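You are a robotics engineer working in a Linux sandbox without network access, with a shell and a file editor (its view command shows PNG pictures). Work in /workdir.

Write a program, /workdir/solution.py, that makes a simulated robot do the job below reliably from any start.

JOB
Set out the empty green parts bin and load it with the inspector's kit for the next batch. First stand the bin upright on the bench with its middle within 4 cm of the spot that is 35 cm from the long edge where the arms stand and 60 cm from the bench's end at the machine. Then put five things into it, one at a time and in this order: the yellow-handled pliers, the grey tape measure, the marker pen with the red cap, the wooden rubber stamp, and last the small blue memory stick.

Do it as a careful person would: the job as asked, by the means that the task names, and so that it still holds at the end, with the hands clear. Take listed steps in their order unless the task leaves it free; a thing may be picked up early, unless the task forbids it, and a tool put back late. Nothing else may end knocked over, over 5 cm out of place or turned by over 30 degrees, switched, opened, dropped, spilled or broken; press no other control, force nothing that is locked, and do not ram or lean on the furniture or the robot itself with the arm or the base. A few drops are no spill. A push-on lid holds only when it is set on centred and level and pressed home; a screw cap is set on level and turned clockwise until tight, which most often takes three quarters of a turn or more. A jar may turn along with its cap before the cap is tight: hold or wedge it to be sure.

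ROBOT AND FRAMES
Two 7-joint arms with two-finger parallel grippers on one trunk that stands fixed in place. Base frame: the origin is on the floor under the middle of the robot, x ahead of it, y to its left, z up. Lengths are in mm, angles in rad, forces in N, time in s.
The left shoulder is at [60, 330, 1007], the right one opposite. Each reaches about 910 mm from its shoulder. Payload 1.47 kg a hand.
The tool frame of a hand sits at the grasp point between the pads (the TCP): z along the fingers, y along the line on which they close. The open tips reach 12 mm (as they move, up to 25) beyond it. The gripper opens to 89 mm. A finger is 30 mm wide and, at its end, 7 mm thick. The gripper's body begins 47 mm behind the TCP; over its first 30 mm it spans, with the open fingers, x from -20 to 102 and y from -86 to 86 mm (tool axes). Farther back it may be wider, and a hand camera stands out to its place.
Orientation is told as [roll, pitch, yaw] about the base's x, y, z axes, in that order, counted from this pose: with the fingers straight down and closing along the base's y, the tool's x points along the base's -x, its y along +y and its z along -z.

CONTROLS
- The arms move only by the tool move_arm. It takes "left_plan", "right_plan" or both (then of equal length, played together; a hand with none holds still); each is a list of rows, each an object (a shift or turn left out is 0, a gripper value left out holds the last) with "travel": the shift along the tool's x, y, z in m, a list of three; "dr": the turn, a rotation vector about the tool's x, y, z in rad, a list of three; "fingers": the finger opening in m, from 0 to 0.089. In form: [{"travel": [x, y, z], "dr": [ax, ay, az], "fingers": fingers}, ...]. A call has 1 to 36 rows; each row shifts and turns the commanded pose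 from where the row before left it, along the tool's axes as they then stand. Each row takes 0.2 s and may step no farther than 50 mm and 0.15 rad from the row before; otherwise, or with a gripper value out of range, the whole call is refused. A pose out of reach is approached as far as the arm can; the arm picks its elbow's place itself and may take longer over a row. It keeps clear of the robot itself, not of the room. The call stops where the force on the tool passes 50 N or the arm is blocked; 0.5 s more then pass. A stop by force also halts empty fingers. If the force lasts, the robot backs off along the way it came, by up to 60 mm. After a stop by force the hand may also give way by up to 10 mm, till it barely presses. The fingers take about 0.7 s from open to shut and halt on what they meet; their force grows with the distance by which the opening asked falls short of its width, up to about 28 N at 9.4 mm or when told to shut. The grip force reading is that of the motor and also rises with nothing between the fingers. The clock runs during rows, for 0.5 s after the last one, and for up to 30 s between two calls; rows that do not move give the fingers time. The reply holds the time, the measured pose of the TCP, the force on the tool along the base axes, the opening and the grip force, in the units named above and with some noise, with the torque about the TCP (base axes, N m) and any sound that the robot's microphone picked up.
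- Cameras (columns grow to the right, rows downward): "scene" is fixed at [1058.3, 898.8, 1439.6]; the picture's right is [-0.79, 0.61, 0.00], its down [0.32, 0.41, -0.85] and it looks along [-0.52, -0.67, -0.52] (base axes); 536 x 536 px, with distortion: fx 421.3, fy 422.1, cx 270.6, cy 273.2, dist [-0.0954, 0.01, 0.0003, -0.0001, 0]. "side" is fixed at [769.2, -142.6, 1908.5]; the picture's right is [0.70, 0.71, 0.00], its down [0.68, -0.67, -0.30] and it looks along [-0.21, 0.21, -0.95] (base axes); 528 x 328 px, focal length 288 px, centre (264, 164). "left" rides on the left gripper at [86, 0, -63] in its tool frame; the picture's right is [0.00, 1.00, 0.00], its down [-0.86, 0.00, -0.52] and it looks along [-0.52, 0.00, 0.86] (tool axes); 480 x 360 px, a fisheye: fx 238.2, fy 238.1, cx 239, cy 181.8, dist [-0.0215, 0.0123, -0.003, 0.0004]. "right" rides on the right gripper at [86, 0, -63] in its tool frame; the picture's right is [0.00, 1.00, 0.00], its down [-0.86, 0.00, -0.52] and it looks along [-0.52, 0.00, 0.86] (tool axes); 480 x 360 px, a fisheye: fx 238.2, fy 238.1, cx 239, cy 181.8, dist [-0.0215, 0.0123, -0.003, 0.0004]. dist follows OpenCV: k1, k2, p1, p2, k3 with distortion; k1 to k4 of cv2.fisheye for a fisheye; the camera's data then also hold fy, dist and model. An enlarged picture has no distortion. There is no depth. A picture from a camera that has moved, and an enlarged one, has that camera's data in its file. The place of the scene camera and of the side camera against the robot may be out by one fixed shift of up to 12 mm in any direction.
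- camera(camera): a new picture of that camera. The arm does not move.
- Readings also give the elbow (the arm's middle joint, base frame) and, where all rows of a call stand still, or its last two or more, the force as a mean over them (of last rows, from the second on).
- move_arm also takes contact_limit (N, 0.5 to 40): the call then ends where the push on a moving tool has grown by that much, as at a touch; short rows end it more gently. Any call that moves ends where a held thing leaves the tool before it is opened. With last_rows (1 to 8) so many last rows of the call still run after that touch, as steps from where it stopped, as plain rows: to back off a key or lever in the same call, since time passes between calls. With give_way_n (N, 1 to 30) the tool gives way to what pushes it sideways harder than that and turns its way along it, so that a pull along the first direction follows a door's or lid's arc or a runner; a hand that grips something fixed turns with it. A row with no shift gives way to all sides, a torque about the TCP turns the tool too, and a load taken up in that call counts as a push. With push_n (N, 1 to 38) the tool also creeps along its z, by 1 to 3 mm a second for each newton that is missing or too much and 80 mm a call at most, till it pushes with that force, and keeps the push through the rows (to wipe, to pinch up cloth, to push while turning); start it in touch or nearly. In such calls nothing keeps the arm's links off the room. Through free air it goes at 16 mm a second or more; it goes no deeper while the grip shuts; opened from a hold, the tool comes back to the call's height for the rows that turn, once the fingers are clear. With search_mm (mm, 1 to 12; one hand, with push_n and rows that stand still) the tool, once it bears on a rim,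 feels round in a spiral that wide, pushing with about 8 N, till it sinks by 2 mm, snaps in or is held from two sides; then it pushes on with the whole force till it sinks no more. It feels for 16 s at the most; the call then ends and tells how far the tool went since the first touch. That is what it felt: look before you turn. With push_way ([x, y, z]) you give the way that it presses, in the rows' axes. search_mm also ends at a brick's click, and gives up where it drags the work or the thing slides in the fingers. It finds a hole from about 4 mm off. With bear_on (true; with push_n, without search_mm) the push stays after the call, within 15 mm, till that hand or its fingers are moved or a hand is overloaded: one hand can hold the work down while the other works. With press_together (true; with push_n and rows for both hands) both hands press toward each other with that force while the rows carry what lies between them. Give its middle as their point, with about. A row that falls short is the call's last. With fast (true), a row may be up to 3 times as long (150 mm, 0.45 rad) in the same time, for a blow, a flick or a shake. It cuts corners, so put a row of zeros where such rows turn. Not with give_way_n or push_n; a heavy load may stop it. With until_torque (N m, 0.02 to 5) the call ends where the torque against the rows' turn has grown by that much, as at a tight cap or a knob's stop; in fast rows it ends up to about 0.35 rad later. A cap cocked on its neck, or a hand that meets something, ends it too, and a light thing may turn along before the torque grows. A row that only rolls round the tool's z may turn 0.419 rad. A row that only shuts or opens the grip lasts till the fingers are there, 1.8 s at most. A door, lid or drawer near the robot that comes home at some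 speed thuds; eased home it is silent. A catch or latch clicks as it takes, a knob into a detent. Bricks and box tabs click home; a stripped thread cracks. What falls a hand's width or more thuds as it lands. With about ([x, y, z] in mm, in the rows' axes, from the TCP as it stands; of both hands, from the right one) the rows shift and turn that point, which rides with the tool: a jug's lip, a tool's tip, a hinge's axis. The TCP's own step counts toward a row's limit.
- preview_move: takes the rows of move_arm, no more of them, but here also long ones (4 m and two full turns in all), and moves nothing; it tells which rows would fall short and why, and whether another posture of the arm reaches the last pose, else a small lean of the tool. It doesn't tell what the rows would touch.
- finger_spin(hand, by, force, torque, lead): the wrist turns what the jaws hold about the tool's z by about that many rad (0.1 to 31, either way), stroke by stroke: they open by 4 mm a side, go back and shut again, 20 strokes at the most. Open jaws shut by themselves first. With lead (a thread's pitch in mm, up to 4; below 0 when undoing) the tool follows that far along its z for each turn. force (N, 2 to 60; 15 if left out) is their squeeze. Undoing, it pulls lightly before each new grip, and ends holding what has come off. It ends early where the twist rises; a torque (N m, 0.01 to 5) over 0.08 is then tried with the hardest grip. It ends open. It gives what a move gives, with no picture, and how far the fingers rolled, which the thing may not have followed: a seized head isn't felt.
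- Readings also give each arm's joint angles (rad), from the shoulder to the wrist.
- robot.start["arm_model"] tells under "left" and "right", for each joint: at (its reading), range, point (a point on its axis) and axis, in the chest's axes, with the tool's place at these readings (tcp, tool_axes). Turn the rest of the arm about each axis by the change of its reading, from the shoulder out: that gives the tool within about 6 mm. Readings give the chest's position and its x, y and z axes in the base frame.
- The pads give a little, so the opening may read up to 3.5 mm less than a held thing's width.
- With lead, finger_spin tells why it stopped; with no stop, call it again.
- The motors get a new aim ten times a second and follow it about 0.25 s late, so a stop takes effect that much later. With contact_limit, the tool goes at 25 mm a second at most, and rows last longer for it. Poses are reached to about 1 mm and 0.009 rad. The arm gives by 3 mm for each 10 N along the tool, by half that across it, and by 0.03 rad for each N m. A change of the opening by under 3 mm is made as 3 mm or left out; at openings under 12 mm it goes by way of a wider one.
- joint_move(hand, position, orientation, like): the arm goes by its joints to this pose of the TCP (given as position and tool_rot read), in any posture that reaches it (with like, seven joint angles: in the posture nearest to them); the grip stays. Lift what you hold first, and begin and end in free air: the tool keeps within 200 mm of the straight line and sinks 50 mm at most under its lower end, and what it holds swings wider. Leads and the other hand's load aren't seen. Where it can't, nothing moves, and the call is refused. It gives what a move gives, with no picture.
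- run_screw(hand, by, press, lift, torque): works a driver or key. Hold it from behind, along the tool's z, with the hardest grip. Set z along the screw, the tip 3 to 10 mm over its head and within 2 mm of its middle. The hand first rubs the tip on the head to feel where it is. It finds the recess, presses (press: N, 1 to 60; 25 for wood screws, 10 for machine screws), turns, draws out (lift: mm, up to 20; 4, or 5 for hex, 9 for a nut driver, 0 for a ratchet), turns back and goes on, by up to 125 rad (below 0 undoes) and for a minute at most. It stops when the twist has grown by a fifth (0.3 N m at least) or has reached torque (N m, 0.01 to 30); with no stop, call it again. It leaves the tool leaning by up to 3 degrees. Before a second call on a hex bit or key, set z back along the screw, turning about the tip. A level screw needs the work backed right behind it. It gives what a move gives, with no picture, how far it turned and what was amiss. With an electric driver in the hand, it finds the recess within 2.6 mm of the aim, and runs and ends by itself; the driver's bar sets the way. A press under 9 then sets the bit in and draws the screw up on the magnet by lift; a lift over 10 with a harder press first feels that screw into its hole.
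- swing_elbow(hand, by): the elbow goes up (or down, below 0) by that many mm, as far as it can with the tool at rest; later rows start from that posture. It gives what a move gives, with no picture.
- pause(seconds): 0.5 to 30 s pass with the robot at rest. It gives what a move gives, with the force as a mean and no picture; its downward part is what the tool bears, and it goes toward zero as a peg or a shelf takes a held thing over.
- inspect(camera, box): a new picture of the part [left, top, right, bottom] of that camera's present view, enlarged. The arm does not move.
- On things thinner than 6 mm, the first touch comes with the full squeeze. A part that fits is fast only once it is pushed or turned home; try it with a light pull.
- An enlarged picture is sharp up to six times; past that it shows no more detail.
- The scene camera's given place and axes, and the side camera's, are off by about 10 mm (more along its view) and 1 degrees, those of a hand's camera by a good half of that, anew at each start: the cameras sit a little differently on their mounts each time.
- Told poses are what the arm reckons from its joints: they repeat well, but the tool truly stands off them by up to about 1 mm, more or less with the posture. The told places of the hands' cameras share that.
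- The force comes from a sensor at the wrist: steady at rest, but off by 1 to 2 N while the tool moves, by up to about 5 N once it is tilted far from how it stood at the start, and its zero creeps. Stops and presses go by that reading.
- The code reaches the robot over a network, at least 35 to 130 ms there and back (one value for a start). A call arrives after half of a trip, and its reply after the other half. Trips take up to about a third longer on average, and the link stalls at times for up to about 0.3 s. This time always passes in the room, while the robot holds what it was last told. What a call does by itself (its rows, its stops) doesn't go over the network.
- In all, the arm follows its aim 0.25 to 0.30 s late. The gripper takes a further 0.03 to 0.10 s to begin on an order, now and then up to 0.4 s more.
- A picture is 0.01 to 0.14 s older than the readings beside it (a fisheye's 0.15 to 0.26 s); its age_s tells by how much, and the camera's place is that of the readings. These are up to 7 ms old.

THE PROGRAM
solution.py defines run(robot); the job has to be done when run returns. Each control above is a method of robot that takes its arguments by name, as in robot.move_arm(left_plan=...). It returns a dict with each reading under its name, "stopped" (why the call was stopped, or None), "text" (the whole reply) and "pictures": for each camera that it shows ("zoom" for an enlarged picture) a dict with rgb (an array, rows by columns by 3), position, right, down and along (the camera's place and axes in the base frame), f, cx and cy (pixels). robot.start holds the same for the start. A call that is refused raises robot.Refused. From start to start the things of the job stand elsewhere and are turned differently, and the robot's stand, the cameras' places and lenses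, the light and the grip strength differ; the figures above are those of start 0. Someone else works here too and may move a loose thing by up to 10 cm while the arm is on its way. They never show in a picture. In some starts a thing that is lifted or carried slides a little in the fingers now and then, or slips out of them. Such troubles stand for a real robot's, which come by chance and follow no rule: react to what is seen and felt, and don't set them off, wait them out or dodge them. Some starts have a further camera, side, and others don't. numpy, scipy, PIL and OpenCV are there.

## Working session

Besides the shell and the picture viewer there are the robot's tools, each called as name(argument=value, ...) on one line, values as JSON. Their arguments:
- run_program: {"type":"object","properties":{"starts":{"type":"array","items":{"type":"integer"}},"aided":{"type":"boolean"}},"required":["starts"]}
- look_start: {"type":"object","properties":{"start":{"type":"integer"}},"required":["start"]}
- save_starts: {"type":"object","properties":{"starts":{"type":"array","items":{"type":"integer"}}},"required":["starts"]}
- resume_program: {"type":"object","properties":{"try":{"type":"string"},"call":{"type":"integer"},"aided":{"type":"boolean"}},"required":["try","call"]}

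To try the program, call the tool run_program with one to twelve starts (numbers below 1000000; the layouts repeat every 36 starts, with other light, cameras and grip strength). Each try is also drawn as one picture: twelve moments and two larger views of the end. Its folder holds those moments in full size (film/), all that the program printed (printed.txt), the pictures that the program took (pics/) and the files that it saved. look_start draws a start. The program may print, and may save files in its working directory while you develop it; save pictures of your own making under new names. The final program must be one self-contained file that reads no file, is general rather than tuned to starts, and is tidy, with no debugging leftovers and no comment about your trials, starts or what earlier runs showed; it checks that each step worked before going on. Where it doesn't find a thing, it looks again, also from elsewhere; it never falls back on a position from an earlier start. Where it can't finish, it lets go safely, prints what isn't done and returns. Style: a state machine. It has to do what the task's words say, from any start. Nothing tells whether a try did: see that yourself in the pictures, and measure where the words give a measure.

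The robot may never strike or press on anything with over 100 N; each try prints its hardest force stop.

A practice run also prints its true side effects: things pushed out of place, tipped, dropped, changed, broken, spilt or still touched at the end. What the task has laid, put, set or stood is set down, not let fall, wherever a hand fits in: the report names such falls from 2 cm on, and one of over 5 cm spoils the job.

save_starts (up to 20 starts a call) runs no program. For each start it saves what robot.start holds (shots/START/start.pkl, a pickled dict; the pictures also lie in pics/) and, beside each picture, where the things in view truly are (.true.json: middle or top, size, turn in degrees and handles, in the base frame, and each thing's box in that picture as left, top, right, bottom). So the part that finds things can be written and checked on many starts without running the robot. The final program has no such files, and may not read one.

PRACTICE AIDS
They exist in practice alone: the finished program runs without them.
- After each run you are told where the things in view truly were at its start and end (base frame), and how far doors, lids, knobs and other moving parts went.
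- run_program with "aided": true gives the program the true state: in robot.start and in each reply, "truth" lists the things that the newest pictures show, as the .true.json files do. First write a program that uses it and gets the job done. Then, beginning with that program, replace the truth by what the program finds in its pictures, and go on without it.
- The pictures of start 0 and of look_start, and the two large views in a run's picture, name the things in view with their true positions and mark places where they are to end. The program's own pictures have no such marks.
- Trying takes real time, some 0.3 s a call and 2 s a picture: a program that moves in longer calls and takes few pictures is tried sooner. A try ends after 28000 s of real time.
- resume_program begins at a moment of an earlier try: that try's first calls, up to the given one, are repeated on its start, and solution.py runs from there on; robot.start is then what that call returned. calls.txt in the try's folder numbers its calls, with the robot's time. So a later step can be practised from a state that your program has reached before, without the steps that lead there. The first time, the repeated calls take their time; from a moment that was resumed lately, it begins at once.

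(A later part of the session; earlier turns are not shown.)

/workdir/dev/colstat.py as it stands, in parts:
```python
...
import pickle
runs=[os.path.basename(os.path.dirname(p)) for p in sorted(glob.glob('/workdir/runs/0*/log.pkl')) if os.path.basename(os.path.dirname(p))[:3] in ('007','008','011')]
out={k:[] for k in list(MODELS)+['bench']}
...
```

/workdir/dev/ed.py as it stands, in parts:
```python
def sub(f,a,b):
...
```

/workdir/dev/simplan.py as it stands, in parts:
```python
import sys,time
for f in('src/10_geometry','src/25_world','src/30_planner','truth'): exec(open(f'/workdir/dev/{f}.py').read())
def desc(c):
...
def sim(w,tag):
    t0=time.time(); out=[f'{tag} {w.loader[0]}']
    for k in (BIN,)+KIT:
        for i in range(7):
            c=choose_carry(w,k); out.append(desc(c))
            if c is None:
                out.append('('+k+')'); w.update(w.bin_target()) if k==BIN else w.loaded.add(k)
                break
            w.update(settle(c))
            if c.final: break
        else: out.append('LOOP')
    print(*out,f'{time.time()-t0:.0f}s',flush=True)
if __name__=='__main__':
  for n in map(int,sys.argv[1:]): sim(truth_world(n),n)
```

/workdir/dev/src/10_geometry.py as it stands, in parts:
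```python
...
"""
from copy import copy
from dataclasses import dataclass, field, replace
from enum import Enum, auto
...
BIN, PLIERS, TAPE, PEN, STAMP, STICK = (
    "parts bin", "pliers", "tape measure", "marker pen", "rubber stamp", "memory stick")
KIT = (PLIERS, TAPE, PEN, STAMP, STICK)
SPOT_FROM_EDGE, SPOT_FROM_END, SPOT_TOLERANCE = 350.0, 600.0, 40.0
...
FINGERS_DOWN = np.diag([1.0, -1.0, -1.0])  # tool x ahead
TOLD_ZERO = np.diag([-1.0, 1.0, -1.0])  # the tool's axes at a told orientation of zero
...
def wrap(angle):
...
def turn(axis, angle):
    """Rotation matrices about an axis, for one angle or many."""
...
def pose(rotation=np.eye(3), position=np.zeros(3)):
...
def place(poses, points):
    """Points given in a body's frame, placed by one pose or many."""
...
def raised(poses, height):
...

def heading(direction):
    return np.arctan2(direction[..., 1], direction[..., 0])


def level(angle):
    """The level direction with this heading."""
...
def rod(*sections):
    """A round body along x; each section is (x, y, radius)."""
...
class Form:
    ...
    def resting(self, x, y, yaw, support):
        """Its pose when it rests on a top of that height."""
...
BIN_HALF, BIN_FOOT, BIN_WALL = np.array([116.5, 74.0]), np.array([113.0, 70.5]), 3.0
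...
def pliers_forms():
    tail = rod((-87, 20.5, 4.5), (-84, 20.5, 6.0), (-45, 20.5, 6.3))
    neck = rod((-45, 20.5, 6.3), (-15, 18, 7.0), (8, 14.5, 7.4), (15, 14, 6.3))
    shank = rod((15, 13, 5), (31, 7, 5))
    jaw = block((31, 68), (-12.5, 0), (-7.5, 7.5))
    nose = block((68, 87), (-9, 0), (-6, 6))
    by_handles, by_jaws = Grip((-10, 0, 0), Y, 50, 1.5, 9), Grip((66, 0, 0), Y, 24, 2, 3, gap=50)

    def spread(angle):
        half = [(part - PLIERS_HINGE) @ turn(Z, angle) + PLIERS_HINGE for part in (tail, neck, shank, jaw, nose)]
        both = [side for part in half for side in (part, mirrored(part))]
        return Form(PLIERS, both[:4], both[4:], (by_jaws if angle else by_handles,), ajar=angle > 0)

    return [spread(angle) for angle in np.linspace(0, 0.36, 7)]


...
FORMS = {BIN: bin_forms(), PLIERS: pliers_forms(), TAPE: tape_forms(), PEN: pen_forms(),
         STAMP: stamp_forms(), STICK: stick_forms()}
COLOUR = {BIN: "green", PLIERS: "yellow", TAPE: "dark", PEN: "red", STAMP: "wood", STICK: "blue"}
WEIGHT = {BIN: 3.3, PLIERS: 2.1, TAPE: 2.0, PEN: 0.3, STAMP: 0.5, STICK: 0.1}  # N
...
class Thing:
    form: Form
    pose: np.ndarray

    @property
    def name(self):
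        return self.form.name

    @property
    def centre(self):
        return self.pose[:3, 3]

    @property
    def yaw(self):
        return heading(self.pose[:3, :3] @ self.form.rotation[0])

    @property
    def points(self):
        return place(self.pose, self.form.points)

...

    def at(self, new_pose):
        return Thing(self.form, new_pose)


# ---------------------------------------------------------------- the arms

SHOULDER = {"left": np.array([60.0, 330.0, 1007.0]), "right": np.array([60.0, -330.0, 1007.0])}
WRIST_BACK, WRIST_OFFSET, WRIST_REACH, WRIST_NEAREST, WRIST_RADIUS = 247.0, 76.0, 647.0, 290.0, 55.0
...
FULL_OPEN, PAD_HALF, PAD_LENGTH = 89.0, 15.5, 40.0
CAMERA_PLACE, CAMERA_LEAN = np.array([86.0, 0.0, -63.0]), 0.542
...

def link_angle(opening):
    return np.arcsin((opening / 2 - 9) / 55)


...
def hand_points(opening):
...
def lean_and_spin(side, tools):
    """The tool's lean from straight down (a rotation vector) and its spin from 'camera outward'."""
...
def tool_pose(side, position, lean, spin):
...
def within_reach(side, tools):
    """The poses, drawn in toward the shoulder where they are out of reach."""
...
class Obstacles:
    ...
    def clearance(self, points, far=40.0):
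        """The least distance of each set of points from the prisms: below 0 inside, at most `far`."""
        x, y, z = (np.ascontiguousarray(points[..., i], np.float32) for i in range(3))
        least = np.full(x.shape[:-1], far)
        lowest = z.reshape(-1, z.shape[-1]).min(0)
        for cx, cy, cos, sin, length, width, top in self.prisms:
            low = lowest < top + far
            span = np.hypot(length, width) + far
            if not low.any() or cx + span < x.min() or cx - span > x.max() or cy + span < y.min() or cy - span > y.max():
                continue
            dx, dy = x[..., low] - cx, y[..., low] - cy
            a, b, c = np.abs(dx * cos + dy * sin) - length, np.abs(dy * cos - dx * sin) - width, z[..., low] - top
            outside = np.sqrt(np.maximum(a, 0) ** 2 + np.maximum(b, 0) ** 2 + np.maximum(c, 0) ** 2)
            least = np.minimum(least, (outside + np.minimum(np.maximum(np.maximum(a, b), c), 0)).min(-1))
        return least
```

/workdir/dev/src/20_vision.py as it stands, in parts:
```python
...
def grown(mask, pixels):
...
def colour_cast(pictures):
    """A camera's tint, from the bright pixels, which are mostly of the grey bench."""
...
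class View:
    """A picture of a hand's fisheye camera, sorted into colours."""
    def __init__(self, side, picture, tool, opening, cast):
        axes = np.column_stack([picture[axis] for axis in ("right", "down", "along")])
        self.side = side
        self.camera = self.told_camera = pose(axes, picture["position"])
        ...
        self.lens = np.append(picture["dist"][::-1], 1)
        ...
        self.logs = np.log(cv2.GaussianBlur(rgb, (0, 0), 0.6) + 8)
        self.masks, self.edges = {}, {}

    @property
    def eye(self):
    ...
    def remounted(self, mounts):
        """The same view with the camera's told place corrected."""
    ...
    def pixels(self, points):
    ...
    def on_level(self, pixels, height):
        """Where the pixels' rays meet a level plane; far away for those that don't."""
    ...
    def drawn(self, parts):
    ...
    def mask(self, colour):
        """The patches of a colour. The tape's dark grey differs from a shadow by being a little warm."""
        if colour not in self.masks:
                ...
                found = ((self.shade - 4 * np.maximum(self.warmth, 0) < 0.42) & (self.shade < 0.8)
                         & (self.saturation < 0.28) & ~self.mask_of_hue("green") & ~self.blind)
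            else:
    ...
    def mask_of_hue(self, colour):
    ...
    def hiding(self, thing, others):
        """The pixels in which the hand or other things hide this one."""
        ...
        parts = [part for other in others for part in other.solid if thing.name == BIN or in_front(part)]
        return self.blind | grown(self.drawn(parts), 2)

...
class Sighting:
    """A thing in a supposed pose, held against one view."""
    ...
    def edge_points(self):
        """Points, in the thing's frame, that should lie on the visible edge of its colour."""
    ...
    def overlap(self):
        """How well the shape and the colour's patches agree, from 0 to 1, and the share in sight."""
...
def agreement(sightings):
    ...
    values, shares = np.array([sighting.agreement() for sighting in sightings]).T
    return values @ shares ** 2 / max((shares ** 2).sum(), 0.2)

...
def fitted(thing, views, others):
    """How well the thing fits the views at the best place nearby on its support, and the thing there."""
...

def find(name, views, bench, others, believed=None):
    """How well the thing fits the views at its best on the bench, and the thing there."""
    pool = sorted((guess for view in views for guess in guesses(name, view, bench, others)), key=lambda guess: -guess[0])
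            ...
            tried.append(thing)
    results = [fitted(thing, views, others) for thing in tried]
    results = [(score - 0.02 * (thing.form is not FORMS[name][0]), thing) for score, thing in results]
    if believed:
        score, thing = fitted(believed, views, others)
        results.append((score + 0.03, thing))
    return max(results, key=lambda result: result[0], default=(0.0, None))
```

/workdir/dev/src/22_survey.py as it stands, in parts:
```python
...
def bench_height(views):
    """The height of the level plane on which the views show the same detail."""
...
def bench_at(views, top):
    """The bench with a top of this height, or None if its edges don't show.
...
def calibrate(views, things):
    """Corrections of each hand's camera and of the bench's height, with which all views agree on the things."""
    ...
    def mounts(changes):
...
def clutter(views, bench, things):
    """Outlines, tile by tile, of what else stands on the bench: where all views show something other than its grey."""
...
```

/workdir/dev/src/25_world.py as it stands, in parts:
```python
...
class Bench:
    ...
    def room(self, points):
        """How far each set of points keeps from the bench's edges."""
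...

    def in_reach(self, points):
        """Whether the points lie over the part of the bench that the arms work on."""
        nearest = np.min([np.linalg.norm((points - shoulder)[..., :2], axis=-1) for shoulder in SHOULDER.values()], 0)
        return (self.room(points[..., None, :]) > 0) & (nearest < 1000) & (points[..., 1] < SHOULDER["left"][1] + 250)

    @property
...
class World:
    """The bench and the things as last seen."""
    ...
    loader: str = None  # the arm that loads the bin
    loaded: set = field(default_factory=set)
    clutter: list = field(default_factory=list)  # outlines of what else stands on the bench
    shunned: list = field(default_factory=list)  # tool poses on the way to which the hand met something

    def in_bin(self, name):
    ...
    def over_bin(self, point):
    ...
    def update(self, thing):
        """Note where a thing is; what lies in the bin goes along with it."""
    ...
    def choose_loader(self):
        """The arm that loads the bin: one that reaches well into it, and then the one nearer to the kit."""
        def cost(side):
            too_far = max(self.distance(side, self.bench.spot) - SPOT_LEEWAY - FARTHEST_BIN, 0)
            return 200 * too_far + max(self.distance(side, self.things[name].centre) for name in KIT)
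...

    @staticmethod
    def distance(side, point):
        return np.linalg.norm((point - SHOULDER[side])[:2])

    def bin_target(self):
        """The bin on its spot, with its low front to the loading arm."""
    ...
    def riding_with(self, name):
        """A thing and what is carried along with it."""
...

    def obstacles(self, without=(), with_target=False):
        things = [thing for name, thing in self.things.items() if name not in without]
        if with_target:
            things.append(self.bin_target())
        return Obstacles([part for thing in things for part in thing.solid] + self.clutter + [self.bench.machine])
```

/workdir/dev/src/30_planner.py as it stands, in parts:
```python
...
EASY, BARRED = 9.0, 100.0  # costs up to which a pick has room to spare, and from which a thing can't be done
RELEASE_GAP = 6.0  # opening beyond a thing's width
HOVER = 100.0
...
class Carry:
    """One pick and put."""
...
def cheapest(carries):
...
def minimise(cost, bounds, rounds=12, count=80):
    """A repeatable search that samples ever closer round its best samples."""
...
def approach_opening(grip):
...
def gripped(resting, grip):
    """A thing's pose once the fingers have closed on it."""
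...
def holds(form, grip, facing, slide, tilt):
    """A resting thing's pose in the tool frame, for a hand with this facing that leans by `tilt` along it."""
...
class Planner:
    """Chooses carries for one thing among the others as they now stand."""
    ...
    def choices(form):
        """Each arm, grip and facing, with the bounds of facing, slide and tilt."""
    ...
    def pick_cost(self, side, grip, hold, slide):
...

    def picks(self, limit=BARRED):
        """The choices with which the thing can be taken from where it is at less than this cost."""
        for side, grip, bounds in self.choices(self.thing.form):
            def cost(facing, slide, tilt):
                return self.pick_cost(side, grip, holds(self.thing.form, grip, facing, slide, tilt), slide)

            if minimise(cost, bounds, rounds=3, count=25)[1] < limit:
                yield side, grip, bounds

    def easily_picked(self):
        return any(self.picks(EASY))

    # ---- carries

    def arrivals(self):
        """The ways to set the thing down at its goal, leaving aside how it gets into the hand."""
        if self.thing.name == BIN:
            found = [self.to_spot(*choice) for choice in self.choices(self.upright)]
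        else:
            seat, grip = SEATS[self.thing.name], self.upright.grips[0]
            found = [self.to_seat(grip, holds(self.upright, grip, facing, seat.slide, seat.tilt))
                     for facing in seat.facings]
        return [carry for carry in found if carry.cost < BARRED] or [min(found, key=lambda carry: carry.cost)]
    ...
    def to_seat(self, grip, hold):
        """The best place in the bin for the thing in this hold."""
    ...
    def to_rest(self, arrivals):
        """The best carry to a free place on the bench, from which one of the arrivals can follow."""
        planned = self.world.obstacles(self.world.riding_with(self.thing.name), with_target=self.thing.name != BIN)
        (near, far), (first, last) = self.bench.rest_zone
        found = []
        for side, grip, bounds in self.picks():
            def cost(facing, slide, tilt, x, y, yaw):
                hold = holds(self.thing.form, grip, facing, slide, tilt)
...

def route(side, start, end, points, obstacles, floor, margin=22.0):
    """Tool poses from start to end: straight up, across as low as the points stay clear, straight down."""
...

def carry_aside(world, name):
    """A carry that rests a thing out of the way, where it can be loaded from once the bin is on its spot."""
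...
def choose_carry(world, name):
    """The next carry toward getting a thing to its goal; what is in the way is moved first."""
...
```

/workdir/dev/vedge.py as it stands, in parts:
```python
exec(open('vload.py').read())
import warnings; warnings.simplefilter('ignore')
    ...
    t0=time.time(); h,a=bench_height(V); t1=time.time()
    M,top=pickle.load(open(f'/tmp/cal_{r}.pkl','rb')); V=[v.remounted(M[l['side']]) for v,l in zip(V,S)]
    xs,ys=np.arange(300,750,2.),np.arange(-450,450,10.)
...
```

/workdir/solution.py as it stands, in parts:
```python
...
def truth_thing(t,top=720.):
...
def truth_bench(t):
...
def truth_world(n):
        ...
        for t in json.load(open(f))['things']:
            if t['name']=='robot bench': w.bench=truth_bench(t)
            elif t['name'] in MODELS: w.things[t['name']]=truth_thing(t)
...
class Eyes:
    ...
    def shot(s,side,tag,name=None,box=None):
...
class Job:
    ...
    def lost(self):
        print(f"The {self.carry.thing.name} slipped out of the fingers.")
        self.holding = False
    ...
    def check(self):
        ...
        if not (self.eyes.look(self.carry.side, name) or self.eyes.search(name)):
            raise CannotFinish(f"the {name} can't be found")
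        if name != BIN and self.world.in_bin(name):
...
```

```bash
cd /workdir/dev; python - <<'E'
from ed import sub
g='src/10_geometry.py'
sub(g,"for angle in np.linspace(0, 0.36, 7)]","for angle in (0, 0.12, 0.18, 0.24, 0.3, 0.36)]")
sub(g,"""    tail = rod((-87, 20.5, 4.5), (-84, 20.5, 6.0), (-45, 20.5, 6.3))
    neck = rod((-45, 20.5, 6.3), (-15, 18, 7.0), (8, 14.5, 7.4), (15, 14, 6.3))
    shank = rod((15, 13, 5), (31, 7, 5))""","""    tail = rod((-85, 20.5, 4.5), (-82, 20.5, 6.0), (-43, 20.5, 6.3))
    neck = rod((-43, 20.5, 6.3), (-13, 18, 7.0), (10, 14.5, 7.4), (17, 14, 6.3))
    shank = rod((17, 13, 5), (31, 7, 5))""")
sub(g,"""        lowest = z.reshape(-1, z.shape[-1]).min(0)
        for cx, cy, cos, sin, length, width, top in self.prisms:
            low = lowest < top + far
            span = np.hypot(length, width) + far
            if not low.any() or cx + span < x.min() or cx - span > x.max() or cy + span < y.min() or cy - span > y.max():
                continue
""","""        lowest = z.reshape(-1, z.shape[-1]).min(0)
        middles, spans = self.prisms[:, :2], np.hypot(self.prisms[:, 4:5], self.prisms[:, 5:6]) + far
        near = ((middles + spans > (x.min(), y.min())) & (middles - spans < (x.max(), y.max()))).all(1)
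        for cx, cy, cos, sin, length, width, top in self.prisms[near & (self.prisms[:, 6] + far > lowest.min())]:
            low = lowest < top + far
""")
v='src/20_vision.py'
sub(v,"""        self.masks, self.edges = {}, {}

    @property""","""        self.off_bench = np.zeros_like(self.blind)
        self.masks, self.edges = {}, {}

    def bound_by(self, bench):
        \"\"\"Note what lies beyond the bench, where the floor is as dark as the tape.\"\"\"
        self.off_bench = ~bench.holds(self.on_level(self.grid, bench.top), 5)
        self.masks, self.edges = {}, {}

    @property""")
sub(v,"""& ~self.mask_of_hue("green") & ~self.blind)""","""& ~self.mask_of_hue("green") & ~self.blind & ~self.off_bench)""")
sub(v,"""        return self.blind | grown(self.drawn(parts), 2)""","""        return self.blind | grown(self.drawn(parts) | self.off_bench & (thing.name == TAPE), 2)""")
sub(v,"max((shares ** 2).sum(), 0.2)","max((shares ** 2).sum(), 0.3)")
sub(v,'''    """How well the thing fits the views at its best on the bench, and the thing there."""''','''    """The ways in which the thing may lie on the bench, each with how well it fits the views."""''')
sub(v,"""    results = [fitted(thing, views, others) for thing in tried]
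    results = [(score - 0.02 * (thing.form is not FORMS[name][0]), thing) for score, thing in results]
    if believed:
        score, thing = fitted(believed, views, others)
        results.append((score + 0.03, thing))
    return max(results, key=lambda result: result[0], default=(0.0, None))""","""    results = [fitted(thing, views, others) for thing in tried + [believed] if thing]
    return [(score - 0.02 * (thing.form is not FORMS[name][0]) + 0.05 * bool(believed and thing.matches(believed, 15, 0.3)), thing)
            for score, thing in results if bench.in_reach(thing.centre)]""")
sub(g,"""    def at(self, new_pose):
        return Thing(self.form, new_pose)
""","""    def at(self, new_pose):
        return Thing(self.form, new_pose)

    def matches(self, other, distance, angle):
        \"\"\"Whether the other lies in the same way, within that distance and angle.\"\"\"
        return self.form is other.form and close(self.pose, other.pose, distance, angle)
""")
sub(g,"""def heading(direction):""","""def close(a, b, distance, angle):
    \"\"\"Whether two poses are within that distance and angle of each other.\"\"\"
    swing = Rotation.from_matrix(a[:3, :3].T @ b[:3, :3])
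    return np.linalg.norm(a[:3, 3] - b[:3, 3]) < distance and swing.magnitude() < angle


def heading(direction):""")
w='src/25_world.py'
sub(w,"""    def in_reach(self, points):
        \"\"\"Whether the points lie over the part of the bench that the arms work on.\"\"\"
        nearest = np.min([np.linalg.norm((points - shoulder)[..., :2], axis=-1) for shoulder in SHOULDER.values()], 0)
        return (self.room(points[..., None, :]) > 0) & (nearest < 1000) & (points[..., 1] < SHOULDER["left"][1] + 250)
""","""    def holds(self, points, margin=0.0):
        return self.room(points[..., None, :]) > margin

    def in_reach(self, points):
        \"\"\"Whether the points lie over the part of the bench that the arms work on.\"\"\"
        nearest = np.min([distance_from(side, points) for side in SHOULDER], 0)
        return self.holds(points) & (nearest < 1000) & (points[..., 1] < SHOULDER["left"][1] + 250)
""")
sub(w,"""    @staticmethod
    def distance(side, point):
        return np.linalg.norm((point - SHOULDER[side])[:2])

""","")
s=open(w).read().replace("self.distance(","distance_from("); open(w,'w').write(s)
sub(g,"""def link_angle(opening):""","""def distance_from(side, points):
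    \"\"\"The level distance from a shoulder.\"\"\"
    return np.linalg.norm((points - SHOULDER[side])[..., :2], axis=-1)


def link_angle(opening):""")
sub(w,"""    loaded: set = field(default_factory=set)
""","""    loaded: set = field(default_factory=set)
    doubted: set = field(default_factory=set)  # things that may no longer be where they were seen
""")
sub(w,"""    def obstacles(self, without=(), with_target=False):
        things = [thing for name, thing in self.things.items() if name not in without]
        if with_target:
            things.append(self.bin_target())
""","""    def others(self, *names):
        return [thing for name, thing in self.things.items() if name not in names]

    def obstacles(self, without=(), with_target=False):
        things = self.others(*without) + ([self.bin_target()] if with_target else [])
""")
p='src/30_planner.py'
sub(p,"""    def picks(self, limit=BARRED):
        \"\"\"The choices with which the thing can be taken from where it is at less than this cost.\"\"\"
        for side, grip, bounds in self.choices(self.thing.form):
            def cost(facing, slide, tilt):
                return self.pick_cost(side, grip, holds(self.thing.form, grip, facing, slide, tilt), slide)

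            if minimise(cost, bounds, rounds=3, count=25)[1] < limit:
                yield side, grip, bounds

    def easily_picked(self):
        return any(self.picks(EASY))

    # ---- carries
""","""    def easily_picked(self):
        return any(self.in_place(*choice).cost < EASY for choice in self.choices(self.thing.form))

    # ---- carries

    def in_place(self, side, grip, bounds):
        \"\"\"The best way to grip the thing and leave it where it is.\"\"\"
        def cost(facing, slide, tilt):
            return self.pick_cost(side, grip, holds(self.thing.form, grip, facing, slide, tilt), slide)

        best, value = minimise(cost, bounds, rounds=3, count=25)
        return Carry(self.thing, side, grip, holds(self.thing.form, grip, *best), self.thing.pose, value, False)
""")
sub(p,"""        planned = self.world.obstacles(self.world.riding_with(self.thing.name), with_target=self.thing.name != BIN)
        (near, far), (first, last) = self.bench.rest_zone
        found = []
        for side, grip, bounds in self.picks():
""","""        if self.thing.form.ajar:
            return cheapest(self.in_place(*choice) for choice in self.choices(self.thing.form))
        planned = self.world.obstacles(self.world.riding_with(self.thing.name), with_target=self.thing.name != BIN)
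        (near, far), (first, last) = self.bench.rest_zone
        found = []
        for side, grip, bounds in self.choices(self.thing.form):
            if self.in_place(side, grip, bounds).cost >= BARRED:
                continue

""")
sub(p,"""    @property
    def put(self):
        return self.end @ np.linalg.inv(self.hold)
""","""    @property
    def put(self):
        return self.end @ np.linalg.inv(self.hold)

    @property
    def into_bin(self):
        return self.final and self.thing.name != BIN
""")
s=open(p).read(); i=s.index("def route("); j=s.index("def carry_aside"); open(p,'w').write(s[:i]+s[j:])
E
cat > src/40_arms.py <<'E'
# ---------------------------------------------------------------- moving

FREE_STEP, LOADED_STEP, CREEP_STEP, TURN_STEP, MOST_ROWS = 45.0, 30.0, 2.0, 0.13, 36
FREE_MARGIN, LOADED_MARGIN = 22.0, 45.0  # kept from other things; a load may slide down in the fingers
TOUCH = 3.0  # N
INWARD = {"left": -1, "right": 1}
EASY_POSTURE = [0.0, 0.4, 0.0, 1.3, 0.0, 1.5, 0.0]


def station(side, radius, inward, height, spin=0.0, tilt=0.0):
    """A tool pose, told from the shoulder in the same way for both arms."""
    bearing = INWARD[side] * inward
    rotation = turn(Z, bearing + INWARD[side] * spin) @ FINGERS_DOWN @ turn(Y, tilt)
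    return pose(rotation, SHOULDER[side] * (1, 1, 0) + radius * level(bearing) + height * Z)


PARKED = {side: station(side, 530, -0.1, 1150) for side in SHOULDER}
IN_THE_OPEN = {side: station(side, 530, 0.2, 1150) for side in SHOULDER}


def between(start, end, step):
    """Poses from after the start up to the end, none more than a row from the one before."""
    swing = Rotation.from_matrix(start[:3, :3].T @ end[:3, :3]).as_rotvec()
    shift = end[:3, 3] - start[:3, 3]
    count = int(max(np.linalg.norm(shift) / step, np.linalg.norm(swing) / TURN_STEP) - 1e-6) + 1
    share = np.arange(1, count + 1)[:, None] / count
    return list(pose(start[:3, :3] @ Rotation.from_rotvec(share * swing).as_matrix(), start[:3, 3] + share * shift))


def across(side, start, end):
    """Tool poses from start to end, round the shoulder and with the spin kept within its limits."""
    ends = np.stack([start, end])
    lean, spin = lean_and_spin(side, ends)
    offset = ends[:, :3, 3] - SHOULDER[side]
    stops = np.column_stack([np.hypot(offset[:, 0], offset[:, 1]), heading(offset), offset[:, 2], spin, lean])
    span = stops[1] - stops[0]
    count = int(max(np.linalg.norm(offset[1] - offset[0]) / 30, abs(span[3]) / 0.11, np.linalg.norm(span[4:]) / 0.11))
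    stops = np.linspace(*stops, count + 2)
    position = SHOULDER[side] + stops[:, :1] * level(stops[:, 1]) + stops[:, 2:3] * Z
    return tool_pose(side, position, stops[:, 4:], stops[:, 3])


def lifted(side, path, points, obstacles, floor, margin):
    """The path, raised as little as it takes for the points that ride with the tool to keep the margin."""
    lowest = place(path, points)[..., 2].min(-1)
    for height in floor + np.arange(margin, 260, 15):
        higher = within_reach(side, raised(path, np.maximum(height - lowest, 0)))
        if obstacles.clearance(place(higher, points), margin).min() >= margin:
            break
    return higher


def row(start, end):
    change = np.linalg.inv(start) @ end
    return {"travel": (change[:3, 3] / 1000).tolist(), "dr": Rotation.from_matrix(change[:3, :3]).as_rotvec().tolist()}


class Arm:
    def __init__(self, robot, side):
        self.robot, self.side = robot, side
        self.read(robot.start)

    def read(self, reply):
        rotation = Rotation.from_euler("xyz", reply[f"{self.side}_tool_rot"]).as_matrix() @ TOLD_ZERO
        self.tool = pose(rotation, reply[f"{self.side}_position"])
        self.width = reply[f"{self.side}_gripper_width"]
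        self.joints = reply[f"{self.side}_joint angles"]
        return reply["stopped"]

    @property
    def points(self):
        return hand_points(float(np.clip(round(self.width), 0, FULL_OPEN)))

    @property
    def twisted(self):
        """Whether the upper arm has rolled so far that a joint may soon meet its limit."""
        return abs(self.joints[2]) > 1.0

    def play(self, rows, **limits):
        return self.read(self.robot.move_arm(**{f"{self.side}_plan": rows}, **limits))

    def move(self, path, step=FREE_STEP, **limits):
        """Go through the poses. Returns why the arm stopped on the way, or None."""
        path = list(path)
        while path:
            path = [fine for a, b in zip([self.tool] + path, path) for fine in between(a, b, step)]
            part, path = path[:MOST_ROWS], path[MOST_ROWS:]
            stopped = self.play([row(a, b) for a, b in zip([self.tool] + part, part)], **limits)
            if stopped:
                return stopped
        return None

    def arrive(self, path, step=FREE_STEP):
        """Go through the poses and true up the last. Tells whether the tool got there."""
        if self.move(path, step):
            return False
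        if not close(self.tool, path[-1], 1.2, 0.012):
            self.move(path[-1:], step)
        return close(self.tool, path[-1], 8, 0.05)

    def take_easy_posture(self, end):
        """Go to a pose in free air by the joints, so that each ends far from its limits."""
        orientation = Rotation.from_matrix(end[:3, :3] @ TOLD_ZERO).as_euler("xyz")
        with suppress(self.robot.Refused):
            self.read(self.robot.joint_move(hand=self.side, position=end[:3, 3].tolist(),
                                            orientation=orientation.tolist(), like=EASY_POSTURE))

    def lower(self, end, beyond, touch):
        """Go straight down to a pose, and `beyond` it, but stop at a touch. Returns why it stopped, or None."""
        height = max(self.tool[2, 3] - end[2, 3], 0)
        approach = within_reach(self.side, raised(end, np.linspace(height, min(height, 12), 2 + int(height / 40))[1:]))
        return self.move(approach, contact_limit=touch) or self.move([raised(end, -beyond)], CREEP_STEP, contact_limit=touch)

    def rise(self, height, **limits):
        return self.move(within_reach(self.side, raised(self.tool, np.array([5, 15, height]))), LOADED_STEP, **limits)

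    def open_to(self, opening):
        return self.play([{"fingers": min(opening, FULL_OPEN) / 1000}])

    def picture(self):
        """A picture of the hand's camera, taken once the arm is at rest, with the hand's pose and opening."""
        self.read(self.robot.pause(seconds=0.5))
        return self.robot.camera(camera=self.side)["pictures"][self.side], self.tool, self.width


class Arms(dict):
    """Both arms, by their sides, and their ways over the bench."""

    def __init__(self, robot, world):
        super().__init__({side: Arm(robot, side) for side in SHOULDER})
        self.world = world

    def go(self, side, end, carry=None):
        """Take an empty hand to a pose, or a load to over it; the other arm makes room. Tells whether it got there."""
        self.park("left" if side == "right" else "right")
        if self[side].twisted and not carry and self.travel(side, IN_THE_OPEN[side]):
            self[side].take_easy_posture(IN_THE_OPEN[side])
        return self.travel(side, end, carry)

    def travel(self, side, end, carry=None):
        arm, world = self[side], self.world
        path = across(side, arm.tool, end)
        if carry:
            points = np.vstack([arm.points, place(carry.hold, carry.thing.form.points)])
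            obstacles = world.obstacles(world.riding_with(carry.thing.name))
            return arm.arrive(lifted(side, path, points, obstacles, world.bench.top, LOADED_MARGIN), LOADED_STEP)
        if world.bench:
            path = lifted(side, path, arm.points, world.obstacles(), world.bench.top, FREE_MARGIN)
            if world.obstacles().clearance(place(end, arm.points)) > 5:
                path = [*path, within_reach(side, end)]
        return arm.arrive(path)

    def park(self, side):
        if not close(self[side].tool, PARKED[side], 30, 0.3):
            self.travel(side, PARKED[side])
E
cat > src/50_eyes.py <<'E'
# ---------------------------------------------------------------- looking

# Stations from which the bench is seen; the first four make the survey.
LOOKOUTS = ((560, 0.0, 1060, -1.72, 0.1), (640, 0.15, 1060, 0, 0.5), (720, 0.3, 1000, 0, 0.8),
            (560, 0.33, 1060, 1.72, 0.1), (620, 0.55, 1040, 0, 0.4), (680, -0.05, 1000, 0, 0.55))
OVERHEAD = 330.0  # the camera's height over the bench for a look at one thing
# The least agreement with which a thing counts as seen: from close by, from the lookouts, and among the load.
SEEN, GLIMPSED, SEEN_IN_BIN = 0.6, 0.4, 0.4
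MOST_FALSE_ALARMS = 2


def overhead(side, target, top):
    """The tool pose from which the hand's camera looks down on a place."""
    radius, bearing = distance_from(side, target), heading(target - SHOULDER[side])
    rotation = turn(Z, bearing) @ FINGERS_DOWN @ turn(Y, np.interp(radius, (450, 720), (0, CAMERA_LEAN)))
    camera = SHOULDER[side] * (1, 1, 0) + max(radius, 640) * level(bearing) + (top + OVERHEAD) * Z
    return within_reach(side, pose(rotation, camera - rotation @ CAMERA_PLACE))


def best_of(results):
    return max(results, key=lambda result: result[0], default=(0.0, None))[1]


class Eyes:
    """Keeps the world up to date by the hands' cameras."""

    def __init__(self, world, arms):
        self.world, self.arms = world, arms
        self.casts, self.mounts = {}, {}
        self.false_alarms = Counter()

    def view(self, side):
        view = View(side, *self.arms[side].picture(), self.casts[side])
        view.bound_by(self.world.bench)
        return view.remounted(self.mounts)

    def survey(self, lookouts):
        """Measure the bench, the cameras' true places and what stands on the bench. Tells whether the bench showed."""
        views = []
        for side, arm in self.arms.items():
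            shots = []
            for lookout in lookouts:
                self.arms.go(side, station(side, *lookout))
                shots.append(arm.picture())
            self.casts[side] = colour_cast([shot[0] for shot in shots])
            views += [View(side, *shot, self.casts[side]) for shot in shots]
        bench = bench_at(views, bench_height(views) - 8)  # most of the detail is a little above the top
        for _ in range(2):
            if bench:
                self.mounts, rise = calibrate(views, self.glimpse_all(views, bench, 0.25))
                views = [view.remounted(self.mounts) for view in views]
                bench = bench_at(views, bench.top + rise)
        if not bench:
            return False
        things = self.glimpse_all(views, bench, GLIMPSED)
        self.world.bench, self.world.clutter = bench, clutter(views, bench, things)
        for thing in things:
            self.world.update(thing)
        self.world.doubted = set(FORMS) - set(self.world.things)
        return True

    @staticmethod
    def glimpse_all(views, bench, least):
        for view in views:
            view.bound_by(bench)
        things = []
        for name in FORMS:
            thing = best_of(result for result in find(name, views, bench, things) if result[0] > least)
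            things += [thing] if thing else []
        return things

    def recognise(self, name, view):
        """Note where a thing is, if the view shows it well enough. Returns it, or None."""
        world = self.world

        def least(thing):
            return SEEN_IN_BIN if world.in_bin(name) and world.over_bin(thing.centre) else SEEN

        results = find(name, [view], world.bench, world.others(name), world.things.get(name))
        thing = best_of((score, thing) for score, thing in results if score > least(thing))
        if thing:
            world.update(thing)
            world.doubted.discard(name)
        return thing

    def has_moved(self, thing, view, others):
        """Whether the view shows that a thing is no longer where it was."""
        share = Sighting(thing, view, view.hiding(thing, others)).overlap()[1]
        if share < (0.4 if thing.name == BIN else 0.75) or np.linalg.norm(thing.centre - view.eye) > 450:
            return False
        score, seen = fitted(thing, [view], others)
        return score < 0.3 or not seen.matches(thing, 14, 0.4)

    def look(self, side, name):
        """Look for a thing from where the hand is, and doubt the others that aren't in their places."""
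        view, world = self.view(side), self.world
        thing = self.recognise(name, view)
        if thing and world.in_bin(name):
            self.recognise(BIN, view)
        for other in world.others(name):
            if self.false_alarms[other.name] < MOST_FALSE_ALARMS and self.has_moved(other, view, world.others(other.name)):
                world.doubted.add(other.name)
        return thing

    def bin_has_moved(self, carry):
        """Look past the load at the bin."""
        load = carry.thing.at(self.arms[carry.side].tool @ carry.hold)
        others = self.world.others(BIN, load.name) + [load]
        return (self.false_alarms[BIN] < MOST_FALSE_ALARMS
                and self.has_moved(self.world.things[BIN], self.view(carry.side), others))

    def look_down(self, side, name, target):
        self.arms.go(side, overhead(side, target, self.world.bench.top))
        self.arms[side].open_to(FULL_OPEN)
        return self.look(side, name)

    def locate(self, name, first_side):
        """Look down on the place where a thing should be, then from all lookouts. Returns it, or None."""
        world, believed = self.world, self.world.things.get(name)
        sides = sorted(SHOULDER, key=lambda side: side != first_side)
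        if believed:
            sides.sort(key=lambda side: max(distance_from(side, believed.centre), 900))
            for side in sides:
                thing = self.look_down(side, name, believed.centre)
                if thing:
                    return thing
        for side, lookout in product(sides, reversed(LOOKOUTS)):
            self.arms.go(side, station(side, *lookout))
            results = find(name, [self.view(side)], world.bench, world.others(name))
            glimpse = best_of(result for result in results if result[0] > GLIMPSED)
            thing = glimpse and self.look_down(side, name, glimpse.centre)
            if thing:
                return thing
        return None
E
cat > src/60_job.py <<'E'
# ---------------------------------------------------------------- the state machine

MOST_PLANS = 14  # for each thing
MOST_DIVERSIONS = 4  # for each carry
WIDTH_LEEWAY = (-5.0, 6.0)  # of the opening, while a thing is held
EARLY_TOUCH = 34.0  # a load that touches higher than this over its place has met something else


class State(Enum):
    SURVEY = auto()
    CHECK = auto()
    PLAN = auto()
    APPROACH = auto()
    GRASP = auto()
    CARRY = auto()
    SET_DOWN = auto()
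    DIVERT = auto()
    GIVE_UP = auto()
    FINISH = auto()
    DONE = auto()


class Job:
    """Each state's method does its step and returns the next state."""

    def __init__(self, robot):
        self.robot, self.world = robot, World()
        self.arms = Arms(robot, self.world)
        self.eyes = Eyes(self.world, self.arms)
        self.carry, self.holding, self.diversions = None, False, 0
        self.plans = Counter()
        self.trouble = None

    def run(self):
        steps = {State.SURVEY: self.survey, State.CHECK: self.check, State.PLAN: self.plan,
                 State.APPROACH: self.approach, State.GRASP: self.grasp, State.CARRY: self.transport,
                 State.SET_DOWN: self.set_down, State.DIVERT: self.divert, State.GIVE_UP: self.give_up,
                 State.FINISH: self.finish}
        state = State.SURVEY
        while state is not State.DONE:
            try:
                state = steps[state]()
            except self.robot.Refused as refusal:
                state = State.DONE if state is State.FINISH else self.fail(f"a call was refused ({refusal})")

    # ---- helpers

    @property
    def arm(self):
        return self.arms[self.carry.side]

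    def fail(self, trouble):
        if self.trouble:
            return State.FINISH
        self.trouble = trouble
        return State.GIVE_UP

    def bin_placed(self):
        world = self.world
        if BIN not in world.things or not world.loader:
            return False
        off_spot = np.linalg.norm((world.things[BIN].centre - world.bench.spot)[:2])
        leeway = (25, 0.3) if world.loaded else (10, 0.15)
        return off_spot < SPOT_TOLERANCE - 5 and world.things[BIN].matches(world.bin_target(), *leeway)

    def undone(self):
        return [BIN] * (not self.bin_placed()) + [name for name in KIT if not self.world.in_bin(name)]

    def still_held(self):
        low, high = WIDTH_LEEWAY
        width = self.carry.grip.width
        return max(width + low, 1.0) < self.arm.width < width + high

    def withdraw(self):
        """Rise from a thing with a light hand; then it has to be looked at."""
        self.holding = False
        self.world.doubted.add(self.carry.thing.name)
        if self.arm.rise(HOVER, contact_limit=2 * TOUCH):
            self.arm.open_to(self.arm.width + RELEASE_GAP)
            self.arm.rise(HOVER, contact_limit=6 * TOUCH)
        return State.CHECK

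    def note_load_below(self):
        """Suppose that the load comes to rest straight under its place in the hand."""
        load, top = self.carry.thing.at(self.arm.tool @ self.carry.hold), self.world.bench.top
        form = load.form if np.allclose(self.carry.end, self.carry.thing.pose) else FORMS[load.name][0]
        support = np.clip(load.points[:, 2].min(), top + BIN_WALL, top + 18) if self.carry.into_bin else top
        self.world.update(Thing(form, form.resting(*load.centre[:2], Thing(form, load.pose).yaw, support)))

    def let_go(self):
        self.note_load_below()
        self.arm.open_to(self.arm.width + RELEASE_GAP + 2)
        return self.withdraw()

    def lost(self):
        print(f"The {self.carry.thing.name} slipped out of the fingers.")
        self.note_load_below()
        return self.withdraw()

    # ---- states

    def survey(self):
        for side, arm in self.arms.items():
            arm.take_easy_posture(PARKED[side])
        if self.eyes.survey(LOOKOUTS[:4]) or self.eyes.survey(LOOKOUTS):
            return State.CHECK
        return self.fail("the bench's edges can't be seen")

    def check(self):
        """Find each thing whose place is in doubt."""
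        world = self.world
        for name in [name for name in FORMS if name in world.doubted]:
            believed = world.things.get(name)
            thing = self.eyes.locate(name, self.carry.side if self.carry else "right")
            if not thing and not world.in_bin(name):
                return self.fail(f"the {name} can't be found")
            if not thing:
                print(f"The {name} was left in the bin, but is hidden there.")
                world.doubted.discard(name)
            if not thing or (believed and thing.matches(believed, 10, 0.3) and self.carry.thing.name != name):
                self.eyes.false_alarms[name] += 1
        return State.PLAN

    def plan(self):
        world = self.world
        if not world.loader:
            world.choose_loader()
        undone = self.undone()
        name = undone[0] if undone else None
        self.plans[name] += 1
        if self.plans[name] > MOST_PLANS:
            return self.fail(f"the {name or 'last check'} took too many tries")
        if world.doubted:
            return State.CHECK
        if not undone:
            return State.FINISH
        carry = choose_carry(world, name)
        if not carry:
            return self.fail(f"there is no clear way to carry the {name}")
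        self.carry, self.diversions = carry, 0
        return State.APPROACH

    def approach(self):
        """Hover over the thing and look whether the plan still fits it."""
        carry, name = self.carry, self.carry.thing.name
        arrived = self.arms.go(carry.side, raised(carry.pick, HOVER))
        self.arm.open_to(FULL_OPEN)
        if not arrived:
            self.world.shunned.append(carry.pick)
        seen = arrived and self.eyes.look(carry.side, name)
        if not seen:
            self.world.doubted.add(name)
        if self.world.doubted or not seen.matches(carry.thing, 10, 0.12):
            return State.PLAN
        self.carry = replace(carry, thing=seen)
        return State.GRASP

    def grasp(self):
        arm, carry = self.arm, self.carry
        pick, flat = carry.pick, carry.grip.low < 4
        arm.open_to(approach_opening(carry.grip))
        arm.arrive([within_reach(arm.side, raised(pick, max(arm.tool[2, 3] - pick[2, 3], 0)))])
        # Flat things are taken just over the top, which the tips feel for first.
        tips_high = place(pick, arm.points)[:, 2].min() - self.world.bench.top if flat else 0.0
        touched = arm.lower(raised(pick, -tips_high), 4.0 * flat, TOUCH)
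        if arm.tool[2, 3] > pick[2, 3] - tips_high + 5:
            self.world.shunned.append(pick)
            return self.withdraw()
        arm.move([raised(arm.tool, max(tips_high, 1.0)) if touched else pick])
        arm.open_to(0)
        if carry.thing.form.ajar or not self.still_held():
            arm.open_to(approach_opening(carry.grip))
            return self.withdraw()
        self.holding = True
        return State.CARRY

    def transport(self):
        arrived = not self.arm.rise(20) and self.arms.go(self.carry.side, self.carry.put, self.carry)
        if not self.still_held():
            return self.lost()
        if not arrived:
            return State.DIVERT
        if self.carry.into_bin and self.eyes.bin_has_moved(self.carry):
            self.world.doubted.add(BIN)
            return State.DIVERT
        return State.SET_DOWN

    def set_down(self):
        arm, carry = self.arm, self.carry
        arm.lower(carry.put, 24 if carry.into_bin else 10, WEIGHT[carry.thing.name] + 2)
        if not self.still_held():
            return self.lost()
        if arm.tool[2, 3] - carry.put[2, 3] > EARLY_TOUCH:
            return State.DIVERT
        arm.move([raised(arm.tool, -0.7)])
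        return self.let_go()

    def divert(self):
        """The load can't be set down as planned: try another seat in the bin, or else put it back."""
        carry, world = self.carry, self.world
        self.diversions += 1
        if self.diversions > MOST_DIVERSIONS:
            return self.fail(f"the {carry.thing.name} can't be set down anywhere")
        if not world.doubted:
            world.shunned.append(carry.put)
        self.carry = replace(carry, end=gripped(carry.thing.pose, carry.grip), final=False)
        if carry.into_bin and not world.doubted and self.diversions < MOST_DIVERSIONS - 1:
            self.carry = cheapest([Planner(world, carry.thing).to_seat(carry.grip, carry.hold)]) or self.carry
        return State.CARRY

    def give_up(self):
        """Lower what is held till it bears on something, and let go of it."""
        if self.holding:
            height = place(self.arm.tool @ self.carry.hold, self.carry.thing.form.points)[:, 2].min() - self.world.bench.top
            self.arm.lower(raised(self.arm.tool, -height), 5, WEIGHT[self.carry.thing.name] + 2)
            self.arm.open_to(self.arm.width + RELEASE_GAP + 2)
            self.withdraw()
        return State.FINISH

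    def finish(self):
        if self.trouble:
            steps = ["standing the bin on its spot" if name == BIN else f"loading the {name}" for name in self.undone()]
            print(f"Not finished, since {self.trouble}. Not done: {', '.join(steps) or 'the last check'}.")
        else:
            print("The bin stands on its spot, with the kit in it.")
        for side in self.arms:
            self.arms.park(side)
        return State.DONE


def run(robot):
    Job(robot).run()
E
python - <<'E'
from ed import sub
sub('src/10_geometry.py',"from copy import copy\n","from collections import Counter\nfrom contextlib import suppress\nfrom copy import copy\n")
E
cat > build.sh <<'E'
#!/bin/bash
cd /workdir/dev
python - $@ <<'P'
import sys,glob
parts=['10_geometry','20_vision','25_world','22_survey','30_planner','40_arms','50_eyes','60_job']
txt='\n\n'.join(open(f'src/{p}.py').read() for p in parts)
for extra in sys.argv[1:]:
    txt+='\n'+open(extra).read()
open('../solution.py','w').write(txt)
P
python -m py_compile ../solution.py && wc -l ../solution.py
E
cat > trace.py <<'E'
import builtins,pickle,time,traceback
_CLK=[0,0]; _TRUTH={}; _FRESH=[]; _JOB=[None]
def print(*a,**k):
    with open('trace.txt','a') as f: builtins.print(*a,file=f)
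    if str(a[0]).startswith(('Not ','The ','Traceback')): builtins.print(*a)
def _sh(n): return n.split()[-1]
def _fi(t): return FORMS[t.name].index(t.form)
def _err(th):
    t=_TRUTH.get(th.name)
    if not t or th.name not in _FRESH: return ''
    tr=truth_thing(t); d=th.centre-tr.centre; a=wrap(th.yaw-tr.yaw)
    if th.name in(TAPE,STAMP,STICK): a=wrap(2*a)/2
    if th.name==STICK: d=min((d,d-13*level(tr.yaw)),key=np.linalg.norm)
    return f"err({d[0]:.1f},{d[1]:.1f},{np.degrees(a):.0f}) tilt{t['tilt']}"+(' BAD' if np.hypot(*d[:2])>7 or abs(a)>.15 else '')
def _trace():
    for n in ('survey','plan','approach','grasp','transport','set_down','check','divert','give_up','finish'):
        f=getattr(Job,n)
        def g(self,f=f,n=n):
            _JOB[0]=self; t0=time.process_time(); r=f(self); c=self.carry; x=''
            if n=='survey' and self.world.bench:
                w=self.world; x=f"top {w.bench.top:.1f} spot {np.round(w.bench.spot,1)} yaw {w.bench.yaw:.4f} clutter {len(w.clutter)} doubted {w.doubted}\n"+'\n'.join(f"   {_sh(k)} f{_fi(t)} {np.round(t.centre)} {np.degrees(t.yaw):.0f} {_err(t)}" for k,t in w.things.items())
                x+='\n   mounts '+str({k:np.round(v*[1,1,1,1e3,1e3,1e3],1) for k,v in self.eyes.mounts.items()})
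            if c is not None:
                a=self.arm
                if n in('plan','divert') and r in(State.APPROACH,State.CARRY): x=f"{_sh(c.thing.name)} f{_fi(c.thing)} {c.side} w{c.grip.width} final={c.final} cost {c.cost:.1f} from {np.round(c.thing.centre)} to {np.round(c.end[:3,3])}"
                if n=='grasp': x=f"width {a.width} off {np.round(a.tool[:3,3]-c.pick[:3,3],1)}"
                if n=='transport' and r is not State.SET_DOWN: x=f"width {a.width} off {np.round(a.tool[:3,3]-c.put[:3,3],1)}"
            if r is State.CHECK and n=='plan': x=str(self.world.doubted)
            if n=='finish' and self.world.bench and BIN in self.world.things: x=f"bin {np.round(self.world.things[BIN].centre,1)} spot {np.round(self.world.bench.spot,1)} loaded {len(self.world.loaded)}"
            if x or (n,r.name) not in(('approach','GRASP'),('check','PLAN'),('transport','SET_DOWN'),('set_down','CHECK')): print(f"[{_CLK[0]:.0f}s #{_CLK[1]}] {n}->{r.name} {x} cpu{time.process_time()-t0:.0f}")
            return r
        setattr(Job,n,g)
    rd=Arm.read
    def read(self,reply):
        s=rd(self,reply); _CLK[0]=reply['clock']; self.last=reply
        with open('joints.txt','a') as f: builtins.print(_CLK[1],self.side,np.round(self.tool[:3,3]),'spin %.2f'%lean_and_spin(self.side,self.tool)[1],'lean',np.round(lean_and_spin(self.side,self.tool)[0],2),reply[self.side+'_joint angles'],file=f)
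        if s and 'changed by as m' not in s: print('   stop',self.side,np.round(self.tool[:3,3],1),s[:90],reply[self.side+'_ft_force'])
        if 'ound' in reply['text']: print('   SOUND',[l for l in reply['text'].splitlines() if 'ound' in l])
        return s
    Arm.read=read
    lg=Job.let_go
    def let_go(self):
        print('   let go at',np.round(self.arm.tool[:3,3]-self.carry.put[:3,3],1),'w',self.arm.width); return lg(self)
    Job.let_go=let_go
    ar=Arm.arrive
    def arrive(self,path,*a):
        ok=ar(self,path,*a)
        if not ok: print('   NOT ARRIVED',np.round(path[-1][:3,3]),np.round(self.tool[:3,3]),self.joints)
        return ok
    Arm.arrive=arrive
    te=Arm.take_easy_posture
    def take(self,end):
        j=self.joints; te(self,end); print('   posture',self.side,j,'->',self.joints,np.round(self.tool[:3,3]))
    Arm.take_easy_posture=take
    pc=Arm.picture
    def picture(self):
        pic,tool,width=pc(self); j=_JOB[0]; w=j.world; st=[f.name for f in traceback.extract_stack()]
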